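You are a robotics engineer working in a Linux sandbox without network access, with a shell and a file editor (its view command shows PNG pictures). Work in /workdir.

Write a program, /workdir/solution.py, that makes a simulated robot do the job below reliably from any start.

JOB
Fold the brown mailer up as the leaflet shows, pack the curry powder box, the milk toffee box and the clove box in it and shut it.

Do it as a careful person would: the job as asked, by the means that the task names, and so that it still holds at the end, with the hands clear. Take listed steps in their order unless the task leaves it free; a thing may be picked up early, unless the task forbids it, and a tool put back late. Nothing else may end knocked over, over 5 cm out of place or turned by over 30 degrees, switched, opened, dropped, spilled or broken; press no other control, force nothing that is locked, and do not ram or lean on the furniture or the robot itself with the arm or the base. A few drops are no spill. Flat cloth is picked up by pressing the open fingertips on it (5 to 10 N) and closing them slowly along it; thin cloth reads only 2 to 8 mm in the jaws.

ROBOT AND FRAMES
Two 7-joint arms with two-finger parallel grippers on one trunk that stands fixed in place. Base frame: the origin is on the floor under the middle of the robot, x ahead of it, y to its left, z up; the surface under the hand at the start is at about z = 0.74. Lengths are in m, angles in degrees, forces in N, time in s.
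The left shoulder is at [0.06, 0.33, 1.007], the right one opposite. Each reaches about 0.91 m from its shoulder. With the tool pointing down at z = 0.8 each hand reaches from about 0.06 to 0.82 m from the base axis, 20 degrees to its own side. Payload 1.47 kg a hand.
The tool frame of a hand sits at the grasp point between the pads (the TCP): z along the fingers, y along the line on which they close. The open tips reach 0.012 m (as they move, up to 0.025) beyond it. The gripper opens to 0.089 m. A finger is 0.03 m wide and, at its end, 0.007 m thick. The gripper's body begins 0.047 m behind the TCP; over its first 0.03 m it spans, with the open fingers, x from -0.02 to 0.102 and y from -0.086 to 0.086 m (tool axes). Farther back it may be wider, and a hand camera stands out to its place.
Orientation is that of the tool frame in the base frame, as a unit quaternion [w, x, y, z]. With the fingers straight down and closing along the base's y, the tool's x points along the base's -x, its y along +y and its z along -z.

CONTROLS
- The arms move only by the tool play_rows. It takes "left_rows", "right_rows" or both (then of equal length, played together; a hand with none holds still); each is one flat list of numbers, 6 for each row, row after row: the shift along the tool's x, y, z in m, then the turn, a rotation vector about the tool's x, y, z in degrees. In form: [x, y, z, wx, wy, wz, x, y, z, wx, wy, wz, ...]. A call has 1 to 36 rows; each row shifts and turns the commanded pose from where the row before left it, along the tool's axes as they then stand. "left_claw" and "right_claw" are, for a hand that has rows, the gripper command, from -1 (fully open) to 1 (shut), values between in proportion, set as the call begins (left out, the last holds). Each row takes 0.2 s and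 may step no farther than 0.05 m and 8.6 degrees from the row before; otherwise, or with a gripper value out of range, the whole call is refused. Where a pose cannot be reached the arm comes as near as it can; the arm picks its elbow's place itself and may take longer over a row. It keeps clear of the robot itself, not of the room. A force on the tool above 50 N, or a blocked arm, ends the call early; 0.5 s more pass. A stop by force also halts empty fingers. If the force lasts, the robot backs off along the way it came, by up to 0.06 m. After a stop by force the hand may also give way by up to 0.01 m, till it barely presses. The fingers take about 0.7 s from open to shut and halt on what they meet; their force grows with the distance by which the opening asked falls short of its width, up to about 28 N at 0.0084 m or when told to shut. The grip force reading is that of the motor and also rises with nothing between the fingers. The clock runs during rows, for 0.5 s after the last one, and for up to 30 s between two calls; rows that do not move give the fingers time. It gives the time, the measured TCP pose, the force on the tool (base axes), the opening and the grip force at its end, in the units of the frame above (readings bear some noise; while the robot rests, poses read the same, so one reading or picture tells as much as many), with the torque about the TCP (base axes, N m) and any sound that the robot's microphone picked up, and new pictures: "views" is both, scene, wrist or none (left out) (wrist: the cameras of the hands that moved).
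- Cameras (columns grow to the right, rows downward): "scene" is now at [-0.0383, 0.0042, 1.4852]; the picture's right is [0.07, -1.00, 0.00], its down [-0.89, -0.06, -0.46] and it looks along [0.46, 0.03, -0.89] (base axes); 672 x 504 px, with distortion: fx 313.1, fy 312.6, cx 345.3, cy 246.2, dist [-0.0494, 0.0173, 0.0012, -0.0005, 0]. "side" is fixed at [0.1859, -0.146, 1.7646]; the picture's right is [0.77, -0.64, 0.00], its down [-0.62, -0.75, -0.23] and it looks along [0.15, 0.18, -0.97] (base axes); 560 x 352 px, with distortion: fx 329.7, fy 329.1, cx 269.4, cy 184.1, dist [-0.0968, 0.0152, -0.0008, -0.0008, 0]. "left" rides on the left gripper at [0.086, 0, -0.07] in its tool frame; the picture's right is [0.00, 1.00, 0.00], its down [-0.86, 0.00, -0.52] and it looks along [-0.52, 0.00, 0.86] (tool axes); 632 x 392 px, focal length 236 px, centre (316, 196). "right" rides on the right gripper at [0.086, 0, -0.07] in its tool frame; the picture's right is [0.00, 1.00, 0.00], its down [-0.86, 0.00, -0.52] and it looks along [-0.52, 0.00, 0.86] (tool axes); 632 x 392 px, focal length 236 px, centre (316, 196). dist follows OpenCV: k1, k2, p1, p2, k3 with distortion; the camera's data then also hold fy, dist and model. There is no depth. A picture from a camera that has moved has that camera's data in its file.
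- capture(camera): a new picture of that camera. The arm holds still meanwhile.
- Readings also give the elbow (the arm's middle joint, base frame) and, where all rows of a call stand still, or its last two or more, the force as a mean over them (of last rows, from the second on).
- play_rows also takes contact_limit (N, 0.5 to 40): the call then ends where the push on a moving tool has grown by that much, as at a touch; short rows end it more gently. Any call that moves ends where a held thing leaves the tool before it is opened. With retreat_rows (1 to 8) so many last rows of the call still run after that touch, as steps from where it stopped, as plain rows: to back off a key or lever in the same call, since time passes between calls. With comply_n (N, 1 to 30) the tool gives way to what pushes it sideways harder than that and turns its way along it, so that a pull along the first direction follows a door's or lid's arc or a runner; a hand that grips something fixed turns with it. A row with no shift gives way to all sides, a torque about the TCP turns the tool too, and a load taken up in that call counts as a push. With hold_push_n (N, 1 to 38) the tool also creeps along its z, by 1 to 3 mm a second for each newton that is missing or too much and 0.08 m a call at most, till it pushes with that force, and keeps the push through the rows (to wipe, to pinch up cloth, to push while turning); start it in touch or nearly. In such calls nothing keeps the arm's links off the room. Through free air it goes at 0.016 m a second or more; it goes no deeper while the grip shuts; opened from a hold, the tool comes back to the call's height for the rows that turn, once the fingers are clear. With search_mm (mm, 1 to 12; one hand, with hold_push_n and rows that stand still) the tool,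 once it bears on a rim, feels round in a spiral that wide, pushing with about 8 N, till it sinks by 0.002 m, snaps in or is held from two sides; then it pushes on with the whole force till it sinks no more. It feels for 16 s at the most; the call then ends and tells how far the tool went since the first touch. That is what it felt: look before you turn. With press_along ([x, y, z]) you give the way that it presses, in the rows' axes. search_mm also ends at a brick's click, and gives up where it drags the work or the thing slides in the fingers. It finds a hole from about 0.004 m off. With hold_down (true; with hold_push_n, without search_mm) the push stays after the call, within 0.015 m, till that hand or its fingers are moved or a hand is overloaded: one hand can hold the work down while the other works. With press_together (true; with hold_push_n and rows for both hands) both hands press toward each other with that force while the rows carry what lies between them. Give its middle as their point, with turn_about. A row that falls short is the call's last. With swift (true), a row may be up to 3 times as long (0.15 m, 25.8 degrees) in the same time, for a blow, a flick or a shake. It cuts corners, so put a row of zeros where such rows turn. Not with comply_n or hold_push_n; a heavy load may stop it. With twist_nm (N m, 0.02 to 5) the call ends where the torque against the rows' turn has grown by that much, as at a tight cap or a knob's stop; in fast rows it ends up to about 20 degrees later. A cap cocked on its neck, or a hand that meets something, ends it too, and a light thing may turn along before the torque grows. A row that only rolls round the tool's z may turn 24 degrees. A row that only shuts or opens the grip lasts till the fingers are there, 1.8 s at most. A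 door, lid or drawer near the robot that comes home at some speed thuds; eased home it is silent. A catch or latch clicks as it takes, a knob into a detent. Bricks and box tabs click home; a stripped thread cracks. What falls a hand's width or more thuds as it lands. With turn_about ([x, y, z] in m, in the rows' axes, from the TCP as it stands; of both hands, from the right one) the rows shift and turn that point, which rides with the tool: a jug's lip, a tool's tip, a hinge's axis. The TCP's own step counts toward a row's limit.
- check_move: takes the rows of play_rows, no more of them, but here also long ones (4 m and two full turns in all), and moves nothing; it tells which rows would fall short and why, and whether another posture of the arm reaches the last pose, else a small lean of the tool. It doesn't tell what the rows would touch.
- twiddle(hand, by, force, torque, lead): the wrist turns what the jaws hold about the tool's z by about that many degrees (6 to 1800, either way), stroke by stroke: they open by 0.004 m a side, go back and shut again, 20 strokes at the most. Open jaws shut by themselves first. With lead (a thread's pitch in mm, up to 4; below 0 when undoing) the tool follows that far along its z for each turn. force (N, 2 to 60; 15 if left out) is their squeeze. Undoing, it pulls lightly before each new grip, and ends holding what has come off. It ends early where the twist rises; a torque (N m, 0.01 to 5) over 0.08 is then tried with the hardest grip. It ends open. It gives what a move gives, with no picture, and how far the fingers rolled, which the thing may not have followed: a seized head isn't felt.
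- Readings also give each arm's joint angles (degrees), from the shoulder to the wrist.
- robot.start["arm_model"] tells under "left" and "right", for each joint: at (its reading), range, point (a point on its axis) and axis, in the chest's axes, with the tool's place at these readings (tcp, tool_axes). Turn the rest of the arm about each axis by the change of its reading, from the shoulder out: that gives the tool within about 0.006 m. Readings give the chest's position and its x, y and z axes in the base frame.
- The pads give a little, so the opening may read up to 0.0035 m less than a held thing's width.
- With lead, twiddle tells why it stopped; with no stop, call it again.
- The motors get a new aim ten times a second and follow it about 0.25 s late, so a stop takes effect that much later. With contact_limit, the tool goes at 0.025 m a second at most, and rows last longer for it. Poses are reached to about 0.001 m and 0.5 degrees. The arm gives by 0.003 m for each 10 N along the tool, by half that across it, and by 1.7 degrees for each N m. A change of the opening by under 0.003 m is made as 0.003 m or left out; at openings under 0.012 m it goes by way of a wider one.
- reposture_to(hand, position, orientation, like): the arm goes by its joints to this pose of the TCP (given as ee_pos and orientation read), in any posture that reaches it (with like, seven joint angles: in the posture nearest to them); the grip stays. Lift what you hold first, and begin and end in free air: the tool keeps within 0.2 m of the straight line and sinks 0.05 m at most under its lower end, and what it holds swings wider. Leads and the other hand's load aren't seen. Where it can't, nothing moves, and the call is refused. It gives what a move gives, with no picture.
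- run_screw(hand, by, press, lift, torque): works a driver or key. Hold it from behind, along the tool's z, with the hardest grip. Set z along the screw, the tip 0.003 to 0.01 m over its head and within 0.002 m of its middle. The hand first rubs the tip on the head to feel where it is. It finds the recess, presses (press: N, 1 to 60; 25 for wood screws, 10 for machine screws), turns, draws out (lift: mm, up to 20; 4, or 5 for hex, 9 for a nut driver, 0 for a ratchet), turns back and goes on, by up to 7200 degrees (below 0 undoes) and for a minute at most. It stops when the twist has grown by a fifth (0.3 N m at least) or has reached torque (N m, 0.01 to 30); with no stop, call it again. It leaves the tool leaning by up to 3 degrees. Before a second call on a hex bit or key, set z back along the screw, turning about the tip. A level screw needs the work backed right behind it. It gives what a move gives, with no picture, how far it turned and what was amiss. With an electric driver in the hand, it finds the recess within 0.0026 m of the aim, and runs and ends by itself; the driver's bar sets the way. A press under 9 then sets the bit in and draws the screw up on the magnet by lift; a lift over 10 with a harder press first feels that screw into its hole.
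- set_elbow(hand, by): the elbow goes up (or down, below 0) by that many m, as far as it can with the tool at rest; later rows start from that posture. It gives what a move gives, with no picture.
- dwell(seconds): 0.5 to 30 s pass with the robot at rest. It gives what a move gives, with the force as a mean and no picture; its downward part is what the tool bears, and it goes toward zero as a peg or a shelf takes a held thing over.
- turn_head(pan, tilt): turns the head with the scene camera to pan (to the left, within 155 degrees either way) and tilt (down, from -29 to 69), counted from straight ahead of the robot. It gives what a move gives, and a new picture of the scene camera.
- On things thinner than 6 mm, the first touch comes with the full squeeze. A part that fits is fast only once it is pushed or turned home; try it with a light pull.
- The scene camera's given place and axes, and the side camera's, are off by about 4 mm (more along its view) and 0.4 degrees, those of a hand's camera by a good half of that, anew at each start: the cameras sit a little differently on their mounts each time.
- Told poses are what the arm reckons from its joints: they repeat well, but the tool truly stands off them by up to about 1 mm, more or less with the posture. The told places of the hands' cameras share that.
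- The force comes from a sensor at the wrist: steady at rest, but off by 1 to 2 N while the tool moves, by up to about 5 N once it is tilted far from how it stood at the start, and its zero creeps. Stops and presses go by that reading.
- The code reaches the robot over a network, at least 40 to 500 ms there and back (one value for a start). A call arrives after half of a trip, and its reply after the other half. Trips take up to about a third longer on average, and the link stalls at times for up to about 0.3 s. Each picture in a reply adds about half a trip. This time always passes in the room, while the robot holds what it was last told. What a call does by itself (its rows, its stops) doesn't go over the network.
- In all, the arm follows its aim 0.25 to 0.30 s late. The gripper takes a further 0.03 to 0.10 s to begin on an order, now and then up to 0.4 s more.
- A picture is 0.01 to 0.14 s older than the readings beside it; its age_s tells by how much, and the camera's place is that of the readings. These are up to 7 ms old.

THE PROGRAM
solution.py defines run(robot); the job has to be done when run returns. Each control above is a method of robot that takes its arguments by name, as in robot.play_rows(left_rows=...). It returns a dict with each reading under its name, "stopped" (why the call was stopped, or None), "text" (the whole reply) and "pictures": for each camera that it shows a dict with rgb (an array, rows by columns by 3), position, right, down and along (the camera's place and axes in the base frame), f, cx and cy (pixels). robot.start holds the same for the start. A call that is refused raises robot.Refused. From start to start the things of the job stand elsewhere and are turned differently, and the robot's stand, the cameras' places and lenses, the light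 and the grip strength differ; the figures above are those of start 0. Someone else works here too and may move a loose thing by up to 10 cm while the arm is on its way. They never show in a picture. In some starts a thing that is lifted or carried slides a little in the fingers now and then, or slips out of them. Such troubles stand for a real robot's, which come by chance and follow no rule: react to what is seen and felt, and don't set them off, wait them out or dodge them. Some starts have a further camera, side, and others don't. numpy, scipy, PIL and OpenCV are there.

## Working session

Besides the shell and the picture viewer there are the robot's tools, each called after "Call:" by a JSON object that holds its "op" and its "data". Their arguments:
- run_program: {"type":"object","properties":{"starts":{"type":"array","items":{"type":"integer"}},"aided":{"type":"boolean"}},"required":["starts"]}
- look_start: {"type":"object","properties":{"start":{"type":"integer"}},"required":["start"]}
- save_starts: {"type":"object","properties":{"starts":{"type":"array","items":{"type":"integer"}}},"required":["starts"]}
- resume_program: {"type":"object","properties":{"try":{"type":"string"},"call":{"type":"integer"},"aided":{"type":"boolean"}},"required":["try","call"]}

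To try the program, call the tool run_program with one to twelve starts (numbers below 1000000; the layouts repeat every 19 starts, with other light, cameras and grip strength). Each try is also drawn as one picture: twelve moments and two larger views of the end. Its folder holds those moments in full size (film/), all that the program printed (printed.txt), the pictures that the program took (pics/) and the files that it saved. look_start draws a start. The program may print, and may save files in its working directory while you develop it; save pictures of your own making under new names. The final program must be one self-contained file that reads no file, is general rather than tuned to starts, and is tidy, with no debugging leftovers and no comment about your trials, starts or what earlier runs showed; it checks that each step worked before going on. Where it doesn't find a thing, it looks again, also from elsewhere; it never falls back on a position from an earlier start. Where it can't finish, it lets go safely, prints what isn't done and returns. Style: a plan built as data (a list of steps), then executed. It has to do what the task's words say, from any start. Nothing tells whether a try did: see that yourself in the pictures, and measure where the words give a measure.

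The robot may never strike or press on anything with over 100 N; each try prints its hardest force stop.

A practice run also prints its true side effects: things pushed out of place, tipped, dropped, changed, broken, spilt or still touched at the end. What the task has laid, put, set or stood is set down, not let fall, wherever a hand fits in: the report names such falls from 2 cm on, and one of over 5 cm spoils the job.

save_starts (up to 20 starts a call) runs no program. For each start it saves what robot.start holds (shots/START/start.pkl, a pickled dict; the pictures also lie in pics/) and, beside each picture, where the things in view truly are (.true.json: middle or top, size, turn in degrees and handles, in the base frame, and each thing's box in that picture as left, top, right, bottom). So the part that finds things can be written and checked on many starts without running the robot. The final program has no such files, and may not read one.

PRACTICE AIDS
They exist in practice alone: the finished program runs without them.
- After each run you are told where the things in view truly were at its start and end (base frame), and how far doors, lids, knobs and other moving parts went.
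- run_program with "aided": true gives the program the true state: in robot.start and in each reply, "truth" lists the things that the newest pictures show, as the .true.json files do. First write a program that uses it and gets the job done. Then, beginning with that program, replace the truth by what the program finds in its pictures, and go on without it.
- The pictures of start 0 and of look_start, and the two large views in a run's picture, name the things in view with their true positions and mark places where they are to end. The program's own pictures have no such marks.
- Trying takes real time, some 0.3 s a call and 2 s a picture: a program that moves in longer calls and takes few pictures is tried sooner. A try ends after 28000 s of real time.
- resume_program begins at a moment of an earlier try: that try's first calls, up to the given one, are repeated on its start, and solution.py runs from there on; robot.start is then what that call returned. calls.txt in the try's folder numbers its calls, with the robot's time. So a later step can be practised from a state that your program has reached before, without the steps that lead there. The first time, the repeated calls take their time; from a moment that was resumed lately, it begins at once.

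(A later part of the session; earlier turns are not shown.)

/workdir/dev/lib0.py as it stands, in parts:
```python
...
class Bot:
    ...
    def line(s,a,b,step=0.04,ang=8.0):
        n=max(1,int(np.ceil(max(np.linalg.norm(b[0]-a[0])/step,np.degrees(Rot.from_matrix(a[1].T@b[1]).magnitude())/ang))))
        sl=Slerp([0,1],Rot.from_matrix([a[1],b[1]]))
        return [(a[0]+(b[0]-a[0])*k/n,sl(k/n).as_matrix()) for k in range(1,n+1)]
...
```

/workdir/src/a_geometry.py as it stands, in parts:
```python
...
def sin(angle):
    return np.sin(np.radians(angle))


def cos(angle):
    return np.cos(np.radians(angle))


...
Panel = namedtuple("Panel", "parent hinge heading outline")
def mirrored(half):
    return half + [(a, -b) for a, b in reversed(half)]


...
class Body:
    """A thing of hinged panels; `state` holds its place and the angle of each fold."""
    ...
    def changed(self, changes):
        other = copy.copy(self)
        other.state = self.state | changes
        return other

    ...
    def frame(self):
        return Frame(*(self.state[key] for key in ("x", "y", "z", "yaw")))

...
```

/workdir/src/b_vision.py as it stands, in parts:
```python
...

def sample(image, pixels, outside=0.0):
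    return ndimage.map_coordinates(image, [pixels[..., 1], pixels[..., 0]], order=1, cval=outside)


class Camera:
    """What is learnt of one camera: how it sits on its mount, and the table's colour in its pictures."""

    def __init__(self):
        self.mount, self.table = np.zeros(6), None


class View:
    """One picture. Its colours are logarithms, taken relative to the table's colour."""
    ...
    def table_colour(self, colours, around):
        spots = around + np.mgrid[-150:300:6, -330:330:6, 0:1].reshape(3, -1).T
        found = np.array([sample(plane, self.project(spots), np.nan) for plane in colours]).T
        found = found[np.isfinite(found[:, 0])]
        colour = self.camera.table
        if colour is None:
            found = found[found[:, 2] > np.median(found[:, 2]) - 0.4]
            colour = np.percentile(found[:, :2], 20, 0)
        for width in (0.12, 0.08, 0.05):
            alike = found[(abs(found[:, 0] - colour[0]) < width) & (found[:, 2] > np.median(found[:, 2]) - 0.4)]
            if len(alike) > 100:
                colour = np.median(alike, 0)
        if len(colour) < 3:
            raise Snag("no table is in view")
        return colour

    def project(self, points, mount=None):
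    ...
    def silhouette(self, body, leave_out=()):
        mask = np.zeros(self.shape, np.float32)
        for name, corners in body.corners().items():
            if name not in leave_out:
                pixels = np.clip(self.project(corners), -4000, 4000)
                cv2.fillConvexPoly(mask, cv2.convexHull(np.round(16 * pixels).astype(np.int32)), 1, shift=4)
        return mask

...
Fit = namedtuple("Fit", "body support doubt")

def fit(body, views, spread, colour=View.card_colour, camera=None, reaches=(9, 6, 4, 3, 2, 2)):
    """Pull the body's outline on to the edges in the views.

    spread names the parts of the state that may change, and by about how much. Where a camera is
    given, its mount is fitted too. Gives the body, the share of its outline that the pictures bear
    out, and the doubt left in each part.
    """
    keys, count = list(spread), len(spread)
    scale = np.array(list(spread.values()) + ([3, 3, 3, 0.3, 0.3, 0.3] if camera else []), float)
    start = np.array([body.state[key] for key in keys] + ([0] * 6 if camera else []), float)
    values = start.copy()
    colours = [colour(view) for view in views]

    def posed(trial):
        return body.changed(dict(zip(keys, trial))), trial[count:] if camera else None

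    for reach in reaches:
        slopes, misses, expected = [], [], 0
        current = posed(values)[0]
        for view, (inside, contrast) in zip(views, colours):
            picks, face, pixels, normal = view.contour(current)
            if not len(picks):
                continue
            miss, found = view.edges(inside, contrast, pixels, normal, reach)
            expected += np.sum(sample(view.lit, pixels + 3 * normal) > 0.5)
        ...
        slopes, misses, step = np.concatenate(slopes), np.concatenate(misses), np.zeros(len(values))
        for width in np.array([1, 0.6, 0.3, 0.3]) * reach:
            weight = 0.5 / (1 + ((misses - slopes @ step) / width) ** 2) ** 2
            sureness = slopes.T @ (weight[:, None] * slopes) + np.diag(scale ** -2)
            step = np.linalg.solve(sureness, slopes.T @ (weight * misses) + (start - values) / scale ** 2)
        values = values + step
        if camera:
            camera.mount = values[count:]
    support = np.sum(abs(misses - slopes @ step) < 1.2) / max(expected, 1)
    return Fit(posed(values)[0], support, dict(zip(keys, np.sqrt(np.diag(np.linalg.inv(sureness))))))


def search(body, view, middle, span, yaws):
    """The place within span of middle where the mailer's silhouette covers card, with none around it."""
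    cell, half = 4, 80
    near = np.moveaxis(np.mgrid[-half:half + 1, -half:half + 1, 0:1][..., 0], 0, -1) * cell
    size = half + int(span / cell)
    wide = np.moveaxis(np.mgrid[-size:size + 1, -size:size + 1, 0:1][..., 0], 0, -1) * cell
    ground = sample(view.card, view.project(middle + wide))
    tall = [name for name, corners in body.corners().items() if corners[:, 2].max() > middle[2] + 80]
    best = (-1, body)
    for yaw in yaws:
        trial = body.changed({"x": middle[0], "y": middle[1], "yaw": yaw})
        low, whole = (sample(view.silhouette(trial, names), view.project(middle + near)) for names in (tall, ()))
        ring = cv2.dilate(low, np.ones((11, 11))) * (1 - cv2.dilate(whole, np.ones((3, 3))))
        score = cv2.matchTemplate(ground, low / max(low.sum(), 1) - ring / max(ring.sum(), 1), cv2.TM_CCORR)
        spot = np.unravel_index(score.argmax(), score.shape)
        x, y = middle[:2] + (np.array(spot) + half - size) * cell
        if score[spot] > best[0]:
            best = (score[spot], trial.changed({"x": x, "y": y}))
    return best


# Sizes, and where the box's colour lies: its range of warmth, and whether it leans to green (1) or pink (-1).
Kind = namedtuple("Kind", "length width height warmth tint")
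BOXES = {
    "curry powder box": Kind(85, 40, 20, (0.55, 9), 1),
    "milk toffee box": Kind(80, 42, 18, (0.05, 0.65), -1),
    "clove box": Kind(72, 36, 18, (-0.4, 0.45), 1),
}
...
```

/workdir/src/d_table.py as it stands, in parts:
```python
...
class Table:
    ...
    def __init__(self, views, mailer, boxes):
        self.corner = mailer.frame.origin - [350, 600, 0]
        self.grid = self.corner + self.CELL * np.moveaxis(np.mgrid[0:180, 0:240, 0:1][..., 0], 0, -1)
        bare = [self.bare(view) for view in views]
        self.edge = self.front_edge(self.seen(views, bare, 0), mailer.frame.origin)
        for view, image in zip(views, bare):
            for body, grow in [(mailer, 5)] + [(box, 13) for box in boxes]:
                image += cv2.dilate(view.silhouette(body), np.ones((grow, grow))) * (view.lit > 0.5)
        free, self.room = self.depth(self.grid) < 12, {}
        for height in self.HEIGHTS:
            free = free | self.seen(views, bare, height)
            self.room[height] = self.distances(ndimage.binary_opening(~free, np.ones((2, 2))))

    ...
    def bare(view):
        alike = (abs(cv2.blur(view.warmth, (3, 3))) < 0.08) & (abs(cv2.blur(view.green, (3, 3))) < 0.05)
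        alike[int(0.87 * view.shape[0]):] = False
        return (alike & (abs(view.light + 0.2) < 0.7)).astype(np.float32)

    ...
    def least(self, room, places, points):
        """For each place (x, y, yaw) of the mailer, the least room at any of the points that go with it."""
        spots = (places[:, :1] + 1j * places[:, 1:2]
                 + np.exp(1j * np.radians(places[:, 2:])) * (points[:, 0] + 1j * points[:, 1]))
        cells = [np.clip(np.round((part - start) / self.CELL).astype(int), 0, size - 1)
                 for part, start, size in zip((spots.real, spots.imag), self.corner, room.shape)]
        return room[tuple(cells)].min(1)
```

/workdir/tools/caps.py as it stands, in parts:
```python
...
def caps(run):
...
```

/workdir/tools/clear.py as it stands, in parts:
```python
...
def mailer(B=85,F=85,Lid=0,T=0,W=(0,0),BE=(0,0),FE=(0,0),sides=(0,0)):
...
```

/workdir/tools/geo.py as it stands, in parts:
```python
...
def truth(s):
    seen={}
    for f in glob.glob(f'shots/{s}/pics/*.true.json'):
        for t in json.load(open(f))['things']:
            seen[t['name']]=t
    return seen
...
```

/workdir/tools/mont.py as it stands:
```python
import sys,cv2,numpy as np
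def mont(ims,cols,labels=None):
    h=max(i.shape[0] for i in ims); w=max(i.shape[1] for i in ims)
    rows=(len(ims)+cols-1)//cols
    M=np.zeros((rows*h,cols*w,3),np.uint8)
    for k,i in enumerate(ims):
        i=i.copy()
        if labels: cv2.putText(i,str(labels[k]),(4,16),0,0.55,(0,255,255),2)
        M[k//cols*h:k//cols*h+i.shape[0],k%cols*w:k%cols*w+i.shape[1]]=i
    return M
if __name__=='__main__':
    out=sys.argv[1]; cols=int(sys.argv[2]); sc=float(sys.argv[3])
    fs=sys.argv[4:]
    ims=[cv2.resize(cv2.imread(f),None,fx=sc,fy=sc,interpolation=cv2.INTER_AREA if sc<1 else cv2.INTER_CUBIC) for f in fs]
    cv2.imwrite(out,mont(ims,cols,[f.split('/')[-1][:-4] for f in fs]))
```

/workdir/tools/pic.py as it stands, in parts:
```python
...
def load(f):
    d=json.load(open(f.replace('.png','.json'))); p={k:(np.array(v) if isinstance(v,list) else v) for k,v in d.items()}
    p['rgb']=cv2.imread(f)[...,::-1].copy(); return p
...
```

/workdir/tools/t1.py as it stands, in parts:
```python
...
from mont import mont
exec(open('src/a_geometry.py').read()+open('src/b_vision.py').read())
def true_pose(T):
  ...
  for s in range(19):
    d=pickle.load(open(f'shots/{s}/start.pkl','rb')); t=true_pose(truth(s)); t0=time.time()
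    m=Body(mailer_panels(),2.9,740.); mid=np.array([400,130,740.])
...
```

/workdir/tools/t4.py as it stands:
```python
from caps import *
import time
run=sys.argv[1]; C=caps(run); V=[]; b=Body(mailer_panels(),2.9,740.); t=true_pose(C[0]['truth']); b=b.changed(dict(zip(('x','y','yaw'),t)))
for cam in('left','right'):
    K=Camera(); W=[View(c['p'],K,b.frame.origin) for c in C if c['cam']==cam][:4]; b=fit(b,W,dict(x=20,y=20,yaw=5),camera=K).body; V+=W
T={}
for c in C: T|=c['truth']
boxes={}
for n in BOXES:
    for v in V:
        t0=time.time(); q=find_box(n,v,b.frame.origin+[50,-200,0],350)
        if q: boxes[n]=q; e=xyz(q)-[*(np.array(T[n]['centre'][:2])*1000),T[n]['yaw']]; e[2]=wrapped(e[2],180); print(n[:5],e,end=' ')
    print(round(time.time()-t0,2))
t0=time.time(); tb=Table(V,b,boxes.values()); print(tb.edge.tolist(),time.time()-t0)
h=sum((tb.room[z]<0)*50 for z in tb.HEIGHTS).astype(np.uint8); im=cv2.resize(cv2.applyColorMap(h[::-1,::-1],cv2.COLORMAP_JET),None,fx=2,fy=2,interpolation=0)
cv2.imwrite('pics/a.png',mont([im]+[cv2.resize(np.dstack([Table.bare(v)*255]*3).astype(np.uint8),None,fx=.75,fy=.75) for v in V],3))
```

View /workdir/pics/a.png

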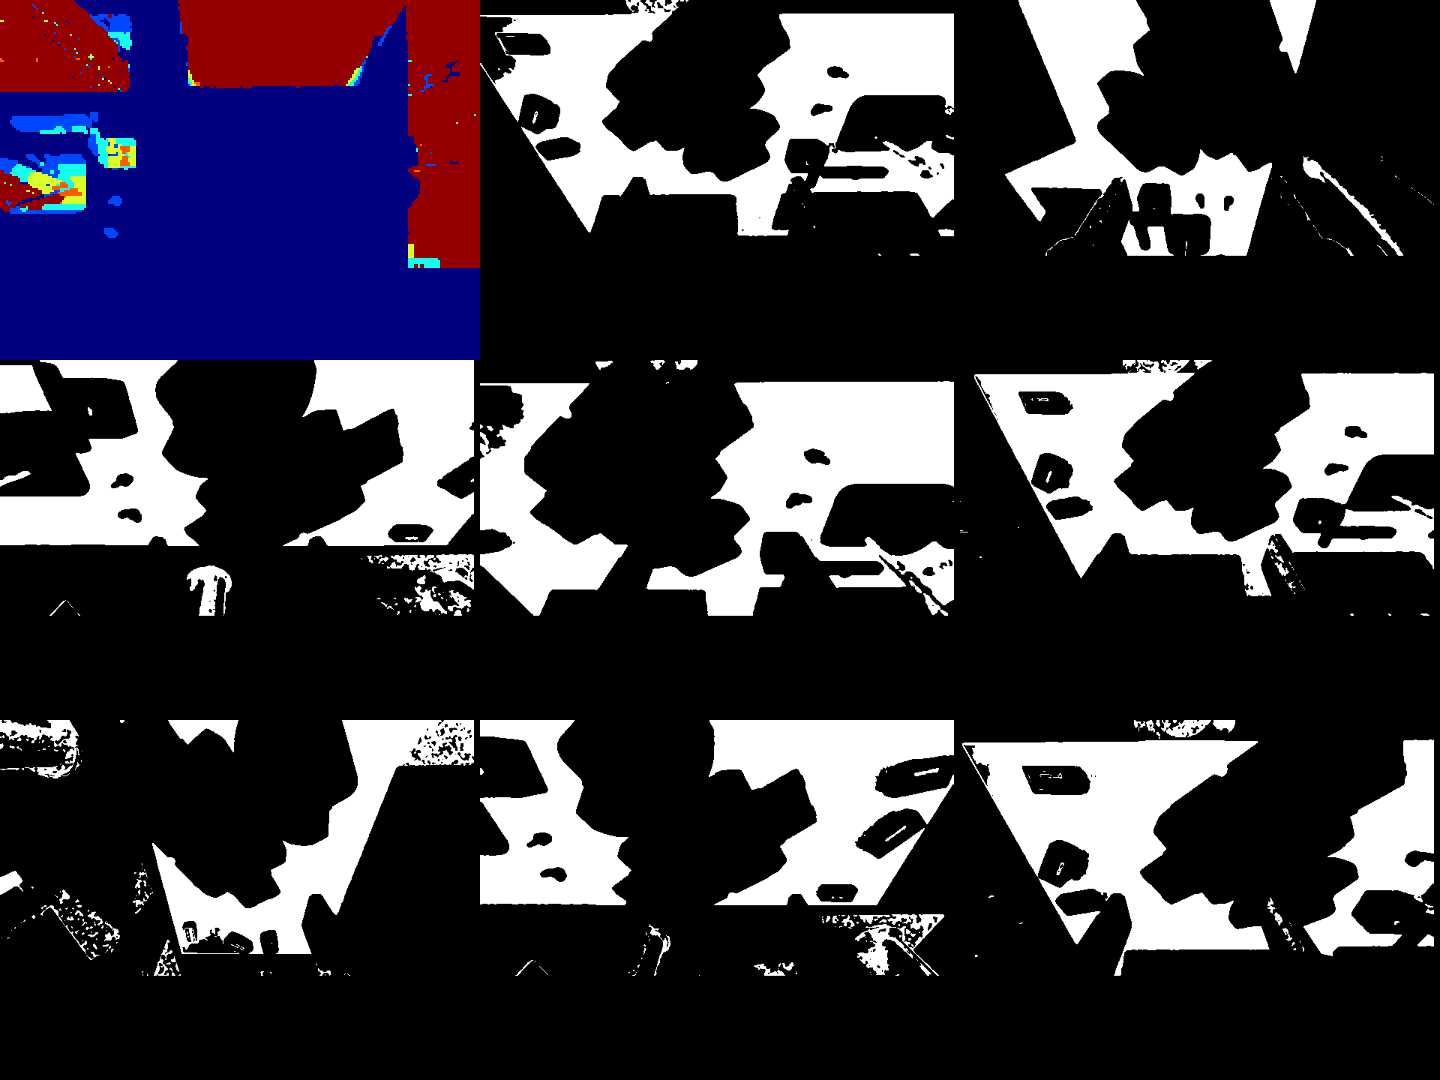

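```bash
cd /workdir; cat > tools/t5.py <<'E'
from caps import *
from geo import truth
ims=[]; pl=np.zeros((500,900,3),np.uint8)
P=lambda w,g:(int(200+w*400),int(250-g*500))
for s in range(0,19):
    d=pickle.load(open(f'shots/{s}/start.pkl','rb')); T=truth(s); p=d['pictures']['left']; v=View(p,Camera(),np.array([400,130,740.]))
    for n,col in zip(BOXES,((0,255,255),(255,0,255),(0,255,0))):
        k=BOXES[n]; t=T[n]; b=Body({'box':Panel(None,(0,0),0,mirrored([(-k.length/2,k.width/2),(k.length/2,k.width/2)]))},k.height,740.).changed(dict(x=t['centre'][0]*1000,y=t['centre'][1]*1000,yaw=t['yaw']))
        m=v.silhouette(b)>0
        for w,g in zip(v.warmth[m][::3],v.green[m][::3]): cv2.circle(pl,P(w,g),0,col)
    q=v.project(np.array([[x,y,740.] for x in range(300,600,10) for y in range(-420,-380,10)]))
    for w,g in zip(sample(v.warmth,q),sample(v.green,q)): cv2.circle(pl,P(w,g),0,(0,80,255))
for w in(0,.5,1,1.5): cv2.line(pl,P(w,-.5),P(w,.5),(90,90,90))
for g in(-.2,-.1,0,.1,.2): cv2.line(pl,P(-.5,g),P(2,g),(90,90,90))
cv2.imwrite('pics/a.png',pl)
E
python3 tools/t5.py
```

```text
(no output)
```

View /workdir/pics/a.png

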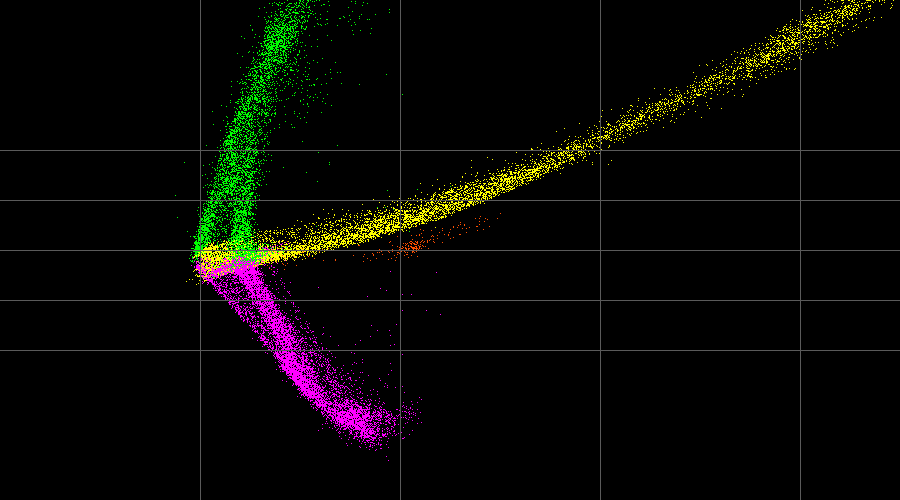

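```bash
cd /workdir; cat > tools/t6.py <<'E'
from caps import *
C=caps('042_start0'); ims=[]; k=BOXES['curry powder box']
for c in C[:8]:
    v=View(c['p'],Camera(),np.array([330,150,740.])); q=v.project(np.array([385,-202,750.])).astype(int)
    if not(0<q[0]<632 and 0<q[1]<392): continue
    t=((v.warmth>.55)&(v.green>.11)&(v.light>-1.5)); im=c['p']['rgb'][...,::-1].copy(); m=im.copy(); m[t]=(0,0,255)
    for a in(im,m): ims.append(cv2.resize(cv2.getRectSubPix(a,(110,110),(float(q[0]),float(q[1]))),None,fx=2.4,fy=2.4,interpolation=0))
cv2.imwrite('pics/a.png',mont(ims,6))
E
python3 tools/t6.py
```

```text
(no output)
```

View /workdir/pics/a.png

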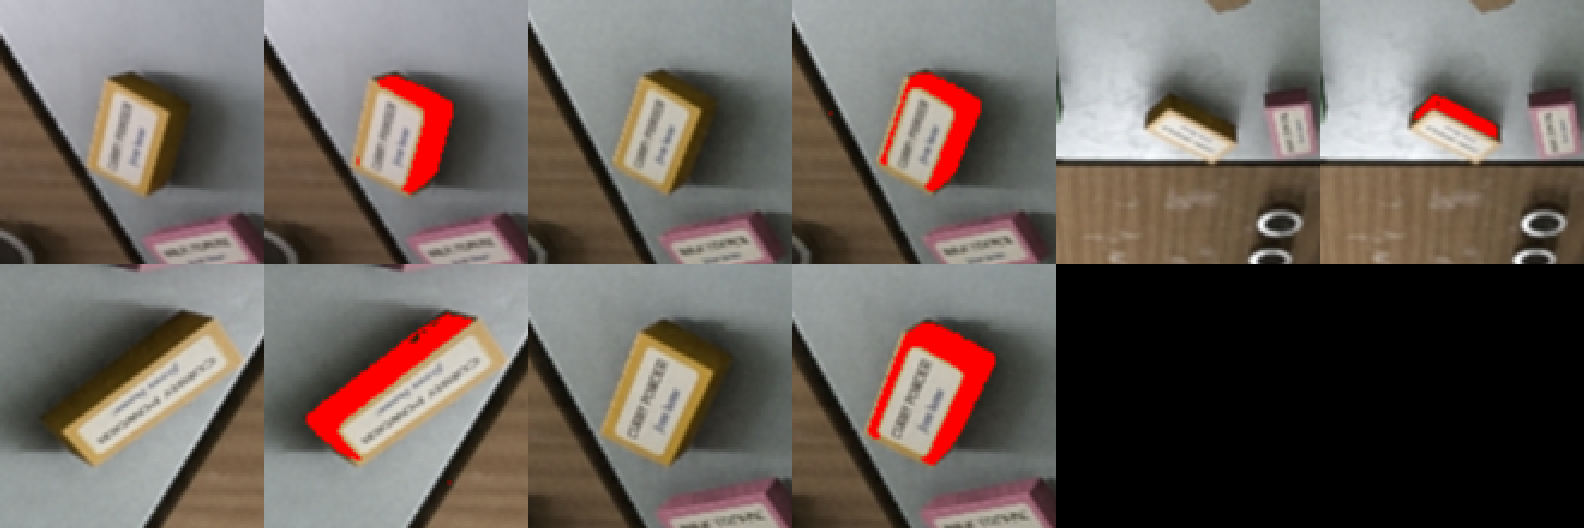

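```bash
cd /workdir; python3 - <<'E'
s=open('src/b_vision.py').read()
s=s[:s.index('# Sizes, and where')]+'''# A box's size, the way its colour points (from warm to green), and how far it does where pale and where full.
Kind = namedtuple("Kind", "length width height hue pale full")
BOXES = {
    "curry powder box": Kind(85, 40, 20, 14, 0.27, 0.8),
    "milk toffee box": Kind(80, 42, 18, -44, 0.17, 0.33),
    "clove box": Kind(72, 36, 18, 70, 0.09, 0.25),
}


def box_colour(name, view, mailer):
    """The pixels of a box's colour: the full ones, and pale ones that join them outside the mailer."""
    kind = BOXES[name]
    along = view.warmth * cos(kind.hue) + view.green * sin(kind.hue)
    across = view.green * cos(kind.hue) - view.warmth * sin(kind.hue)
    alike = (abs(across) < 0.07 + 0.14 * along) & (view.light > -1.6)
    full = ndimage.binary_opening(alike & (along > kind.full), np.ones((2, 2)))
    outside = cv2.dilate(view.silhouette(mailer), np.ones((5, 5))) == 0
    return ndimage.binary_propagation(full, mask=full | alike & (along > kind.pale) & outside)


def find_box(name, view, mailer, middle, span):
    """The box of this name within span of middle (a point on what it lies on), or None."""
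    kind, cell, tinted = BOXES[name], 2, box_colour(name, view, mailer)
    labels, _ = ndimage.label(cv2.dilate(tinted.astype(np.uint8), np.ones((3, 3))))
    blobs = np.zeros(view.shape, np.float32)
    for index in np.flatnonzero(np.bincount(labels[tinted], minlength=1) > 25):
        pixels = np.argwhere(tinted & (labels == index))[:, ::-1].astype(np.int32)
        cv2.fillConvexPoly(blobs, cv2.convexHull(pixels), 1)
    blobs = cv2.GaussianBlur(blobs, (0, 0), 0.8)
    grid = level_grid(middle + [0, 0, kind.height / 2], span, cell)
    labels, count = ndimage.label(sample(blobs, view.project(grid)) > 0.5)
    outline = mirrored([(-kind.length / 2, kind.width / 2), (kind.length / 2, kind.width / 2)])
    box, best = Body({"box": Panel(None, (0, 0), 0, outline)}, kind.height, middle[2]), Fit(None, 0.5, {})
    for index in range(1, count + 1):
        (x, y), sides, yaw = cv2.minAreaRect(grid[labels == index][:, :2].astype(np.float32))
        if abs(max(sides) - kind.length - 10) < 30 and abs(min(sides) - kind.width - 10) < 30:
            guess = box.changed({"x": x, "y": y, "yaw": yaw + 90 * (sides[0] < sides[1])})
            found = fit(guess, [view], {"x": 15, "y": 15, "yaw": 20}, lambda _: (blobs, blobs), slack=2.5)
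            best = max(best, found, key=lambda trial: trial.support)
    return best.body


'''
s=s.replace("camera=None, reaches=(9, 6, 4, 3, 2, 2)):","camera=None, slack=1.2):").replace("for reach in reaches:","for reach in slack * np.array([8, 5, 3.5, 2.5, 1.7, 1.7]) // 0.5 * 0.5:").replace("< 1.2) / max(expected","< slack) / max(expected")
s=s.replace('''def sample(image''','''def level_grid(middle, span, cell):
    """Points a cell apart that reach span from the middle along x and y."""
    size = int(span / cell)
    return middle + cell * np.moveaxis(np.mgrid[-size:size + 1, -size:size + 1, 0:1][..., 0], 0, -1)


def sample(image''')
a=s.index("    cell, half = 4, 80"); b=s.index("    tall = [")
s=s[:a]+'''    cell, half = 4, 320
    near, wide = level_grid(middle, half, cell), level_grid(middle, half + span, cell)
    ground = sample(view.card, view.project(wide))
'''+s[b:]
s=s.replace("view.project(middle + near))","view.project(near))").replace("x, y = middle[:2] + (np.array(spot) + half - size) * cell","x, y = wide[spot][:2] + half")
s=s.replace("spots = around + np.mgrid[-150:300:6, -330:330:6, 0:1].reshape(3, -1).T","spots = level_grid(around + [100, 0, 0], 280, 6).reshape(-1, 3)")
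open('src/b_vision.py','w').write(s)
s=open('src/d_table.py').read()
s=s.replace('''        self.corner = mailer.frame.origin - [350, 600, 0]
        self.grid = self.corner + self.CELL * np.moveaxis(np.mgrid[0:180, 0:240, 0:1][..., 0], 0, -1)
''','''        self.grid = level_grid(mailer.frame.origin + [100, 0, 0], 600, self.CELL)
''').replace("self.corner, room.shape","self.grid[0, 0], room.shape")
s=s.replace('''        return (alike & (abs(view.light + 0.2) < 0.7)).astype(np.float32)''','''        return ndimage.binary_opening(alike & (view.light > -0.9), np.ones((5, 5))).astype(np.float32)''')
open('src/d_table.py','w').write(s)
E
sed -i 's/find_box(n,v,b.frame/find_box(n,v,b,b.frame/' tools/t4.py; python3 -u tools/t4.py 042_start0; grep -h "ear \|dwell\|back " runs/023_start9/log.txt | cut -c1-150 | head -30
```

```text
curry [ 3.6 -0.2 -0.9] curry [-24.7  -4.4 -79.7] curry [ 2.  -0.7  0.6] curry [ 4.7  3.3 -2.7] curry [1.  1.1 0. ] curry [ 1.8 -0.9 -0.2] 0.03
milk  [ 4.4 -0.5 -1.6] milk  [4.8 2.5 2.3] milk  [ 2.3 -0.  -2.7] milk  [ 0.3  0.1 -1.3] milk  [ 0.4  0.7 -0. ] milk  [ 1.8 -0.5 -0.4] 0.02
clove [4.3 1.9 0.7] clove [ 2.2 -0.6  0.6] clove [2.6 0.6 0.9] clove [ 0.   1.2 -1. ] clove [1.9 1.4 0.1] clove [ 2.5  0.5 -0.2] 0.02
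[0.0001527719544485033, 197.5126179912991] 0.21327662467956543
56 by ear  r tip[  91.8 -125.8   16.2] F[ 0.6 -1.4  1. ] (l [-14.5  41.    3.3] F[-7.4  2.4 23.6])   B=79 F=84 rBE=4 rW=0 | [0 0 1] 0 0
57 ear  r tip[  41.1 -135.7   14.2] F[ 0.3 -1.7 -0.2] (l [-14.3  40.8   3.2] F[-7.2  2.6 23.8])   B=81 F=84 rBE=42 rFE=-8 rW=0 | [1 0 1] 0 0
58 ear  r tip[  23.6 -106.3   11.8] F[-0.2 -1.4 -0.2] (l [-14.1  40.9   3.3] F[-6.8  3.  23.6])   B=79 F=84 rBE=86 rFE=-8 rW=0 | [1 0 1] 0 0
59 ear  r tip[ 15.1 -63.9  14. ] F[-0.9 -1.2 -0. ] (l [-13.9  40.8   3.2] F[-7.9  3.3 26.6])   B=73 F=84 rBE=131 rFE=-8 rW=0 | [1 0 1] 0 0
   dwell  [-7.5  3.2 26.4] [-0.4 -1.5  0.2] B=73 F=84 lBE=-2 lFE=-8 rBE=130 rFE=-8 rTop=1 | [1 0 1] 0 0
60 back  r tip[  28.5 -126.5   13. ] F[-0.1 -0.4  0.2] (l [-13.5  40.5   3.2] F[-6.9  2.9 25.8])   B=69 F=84 rBE=76 rFE=-8 rW=0 | [1 0 1] 0 0
63 by ear  r tip[ -90.5 -126.2    9.1] F[-0.1 -0.6  0.2] (l [-13.   40.4   3.3] F[-5.4  2.5 24.7])   B=69 F=84 rBE=76 rFE=-8 | [1 0 1] 0 0
64 ear  r tip[ -30.8 -136.4    9.2] F[-0.6 -1.2  0.1] (l [-12.8  40.4   3.4] F[-4.8  2.9 24.8])   B=69 F=90 rBE=76 rFE=43 | [2 0 1] 0 0
65 ear  r tip[ -16.9 -112.5    9.3] F[-0.4 -1.8  0.2] (l [-12.7  40.3   3.4] F[-4.7  2.8 24.8])   B=69 F=88 rBE=76 rFE=84 | [2 0 1] 0 0
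66 ear  r tip[-11.7 -67.4   8.7] F[ 0.3 -1.1  0.2] (l [-12.6  40.3   3.4] F[-4.5  2.7 24.6])   B=69 F=83 rBE=76 rFE=140 | [2 0 1] 0 0
   dwell  [-4.3  2.7 24.6] [ 0.6 -0.8  0.3] B=69 F=83 lBE=-2 lFE=-8 rBE=76 rFE=140 rTop=1 | [2 0 1] 0 0
67 back  r tip[ -21.9 -128.2    8.2] F[ 0.1 -0.7  0.4] (l [-12.3  40.2   3.4] F[-4.1  2.8 24.6])   B=69 F=82 rBE=76 rFE=82 | [2 0 1] 0 0
80 by ear  l tip[ 92.6 125.3  16.2] F[2.1 2.1 1.9] (r [ -1.6 -35.8   4.8] F[-4.5 -5.6 25.2])   B=81 F=82 lBE=8 lW=-0 | [3 3 1] 0 0
81 ear  l tip[ 42.5 134.6  13.9] F[2.2 1.6 1.2] (r [ -1.5 -35.7   4.8] F[-4.6 -6.2 25.3])   B=85 F=82 lBE=46 lFE=-8 lW=-1 | [3 3 1] 0 0
82 ear  l tip[ 25.4 105.3  11.1] F[2.1 1.5 1.6] (r [ -1.4 -35.6   4.8] F[-4.5 -6.  25.2])   B=82 F=82 lBE=91 lFE=-8 lW=-1 | [3 3 1] 0 0
83 ear  l tip[16.7 62.3 13.2] F[1.  1.5 1.3] (r [ -1.4 -35.6   4.8] F[-4.3 -5.8 25. ])   B=77 F=82 lBE=134 lFE=-8 lW=-1 | [3 3 1] 0 0
   dwell  [0.9 1.3 1.4] [-4.2 -5.7 24.9] B=77 F=82 lBE=134 lFE=-8 rBE=76 rFE=82 | [3 3 1] 0 0
84 back  l tip[ 30.2 125.4  12.6] F[1.6 0.6 1.4] (r [ -1.1 -35.3   4.8] F[-4.1 -6.1 25.5])   B=76 F=82 lBE=78 lFE=-8 lW=-1 | [3 4 1] 0 0
87 by ear  l tip[-91.5 125.7   8.4] F[0.8 0.5 0.7] (r [ -1.  -35.1   4.7] F[-3.6 -4.8 24.7])   B=76 F=82 lFE=-8 Lid=4 | [3 4 1] 0 0
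88 ear  l tip[-44.9 120.9   9.1] F[-1.6  1.6  3.3] (r [ -0.8 -35.    4.7] F[-3.  -4.6 24.2])   B=76 F=85 lBE=78 lFE=65 | [3 4 1] 0 0
89 ear  l tip[-15.8 111.2   9.3] F[0.2 1.7 0.3] (r [ -0.8 -35.    4.8] F[-3.3 -4.8 24.3])   B=76 F=84 lBE=78 lFE=89 | [3 4 1] 0 0
90 ear  l tip[-14.7  71.1   8.9] F[1.  1.1 0.5] (r [ -0.7 -34.9   4.8] F[-3.2 -4.7 24.1])   B=76 F=82 lBE=78 lFE=141 | [3 4 1] 0 0
   dwell  [1.3 0.7 0.8] [-3.2 -4.6 24.1] B=76 F=82 lBE=78 lFE=142 rBE=76 rFE=82 | [3 4 1] 0 0
91 back  l tip[-21.9 127.7   8.8] F[0.6 0.4 0.4] (r [ -0.6 -34.8   4.8] F[-2.8 -4.7 24.2])   B=76 F=82 lBE=78 lFE=83 | [3 4 1] 0 0
```

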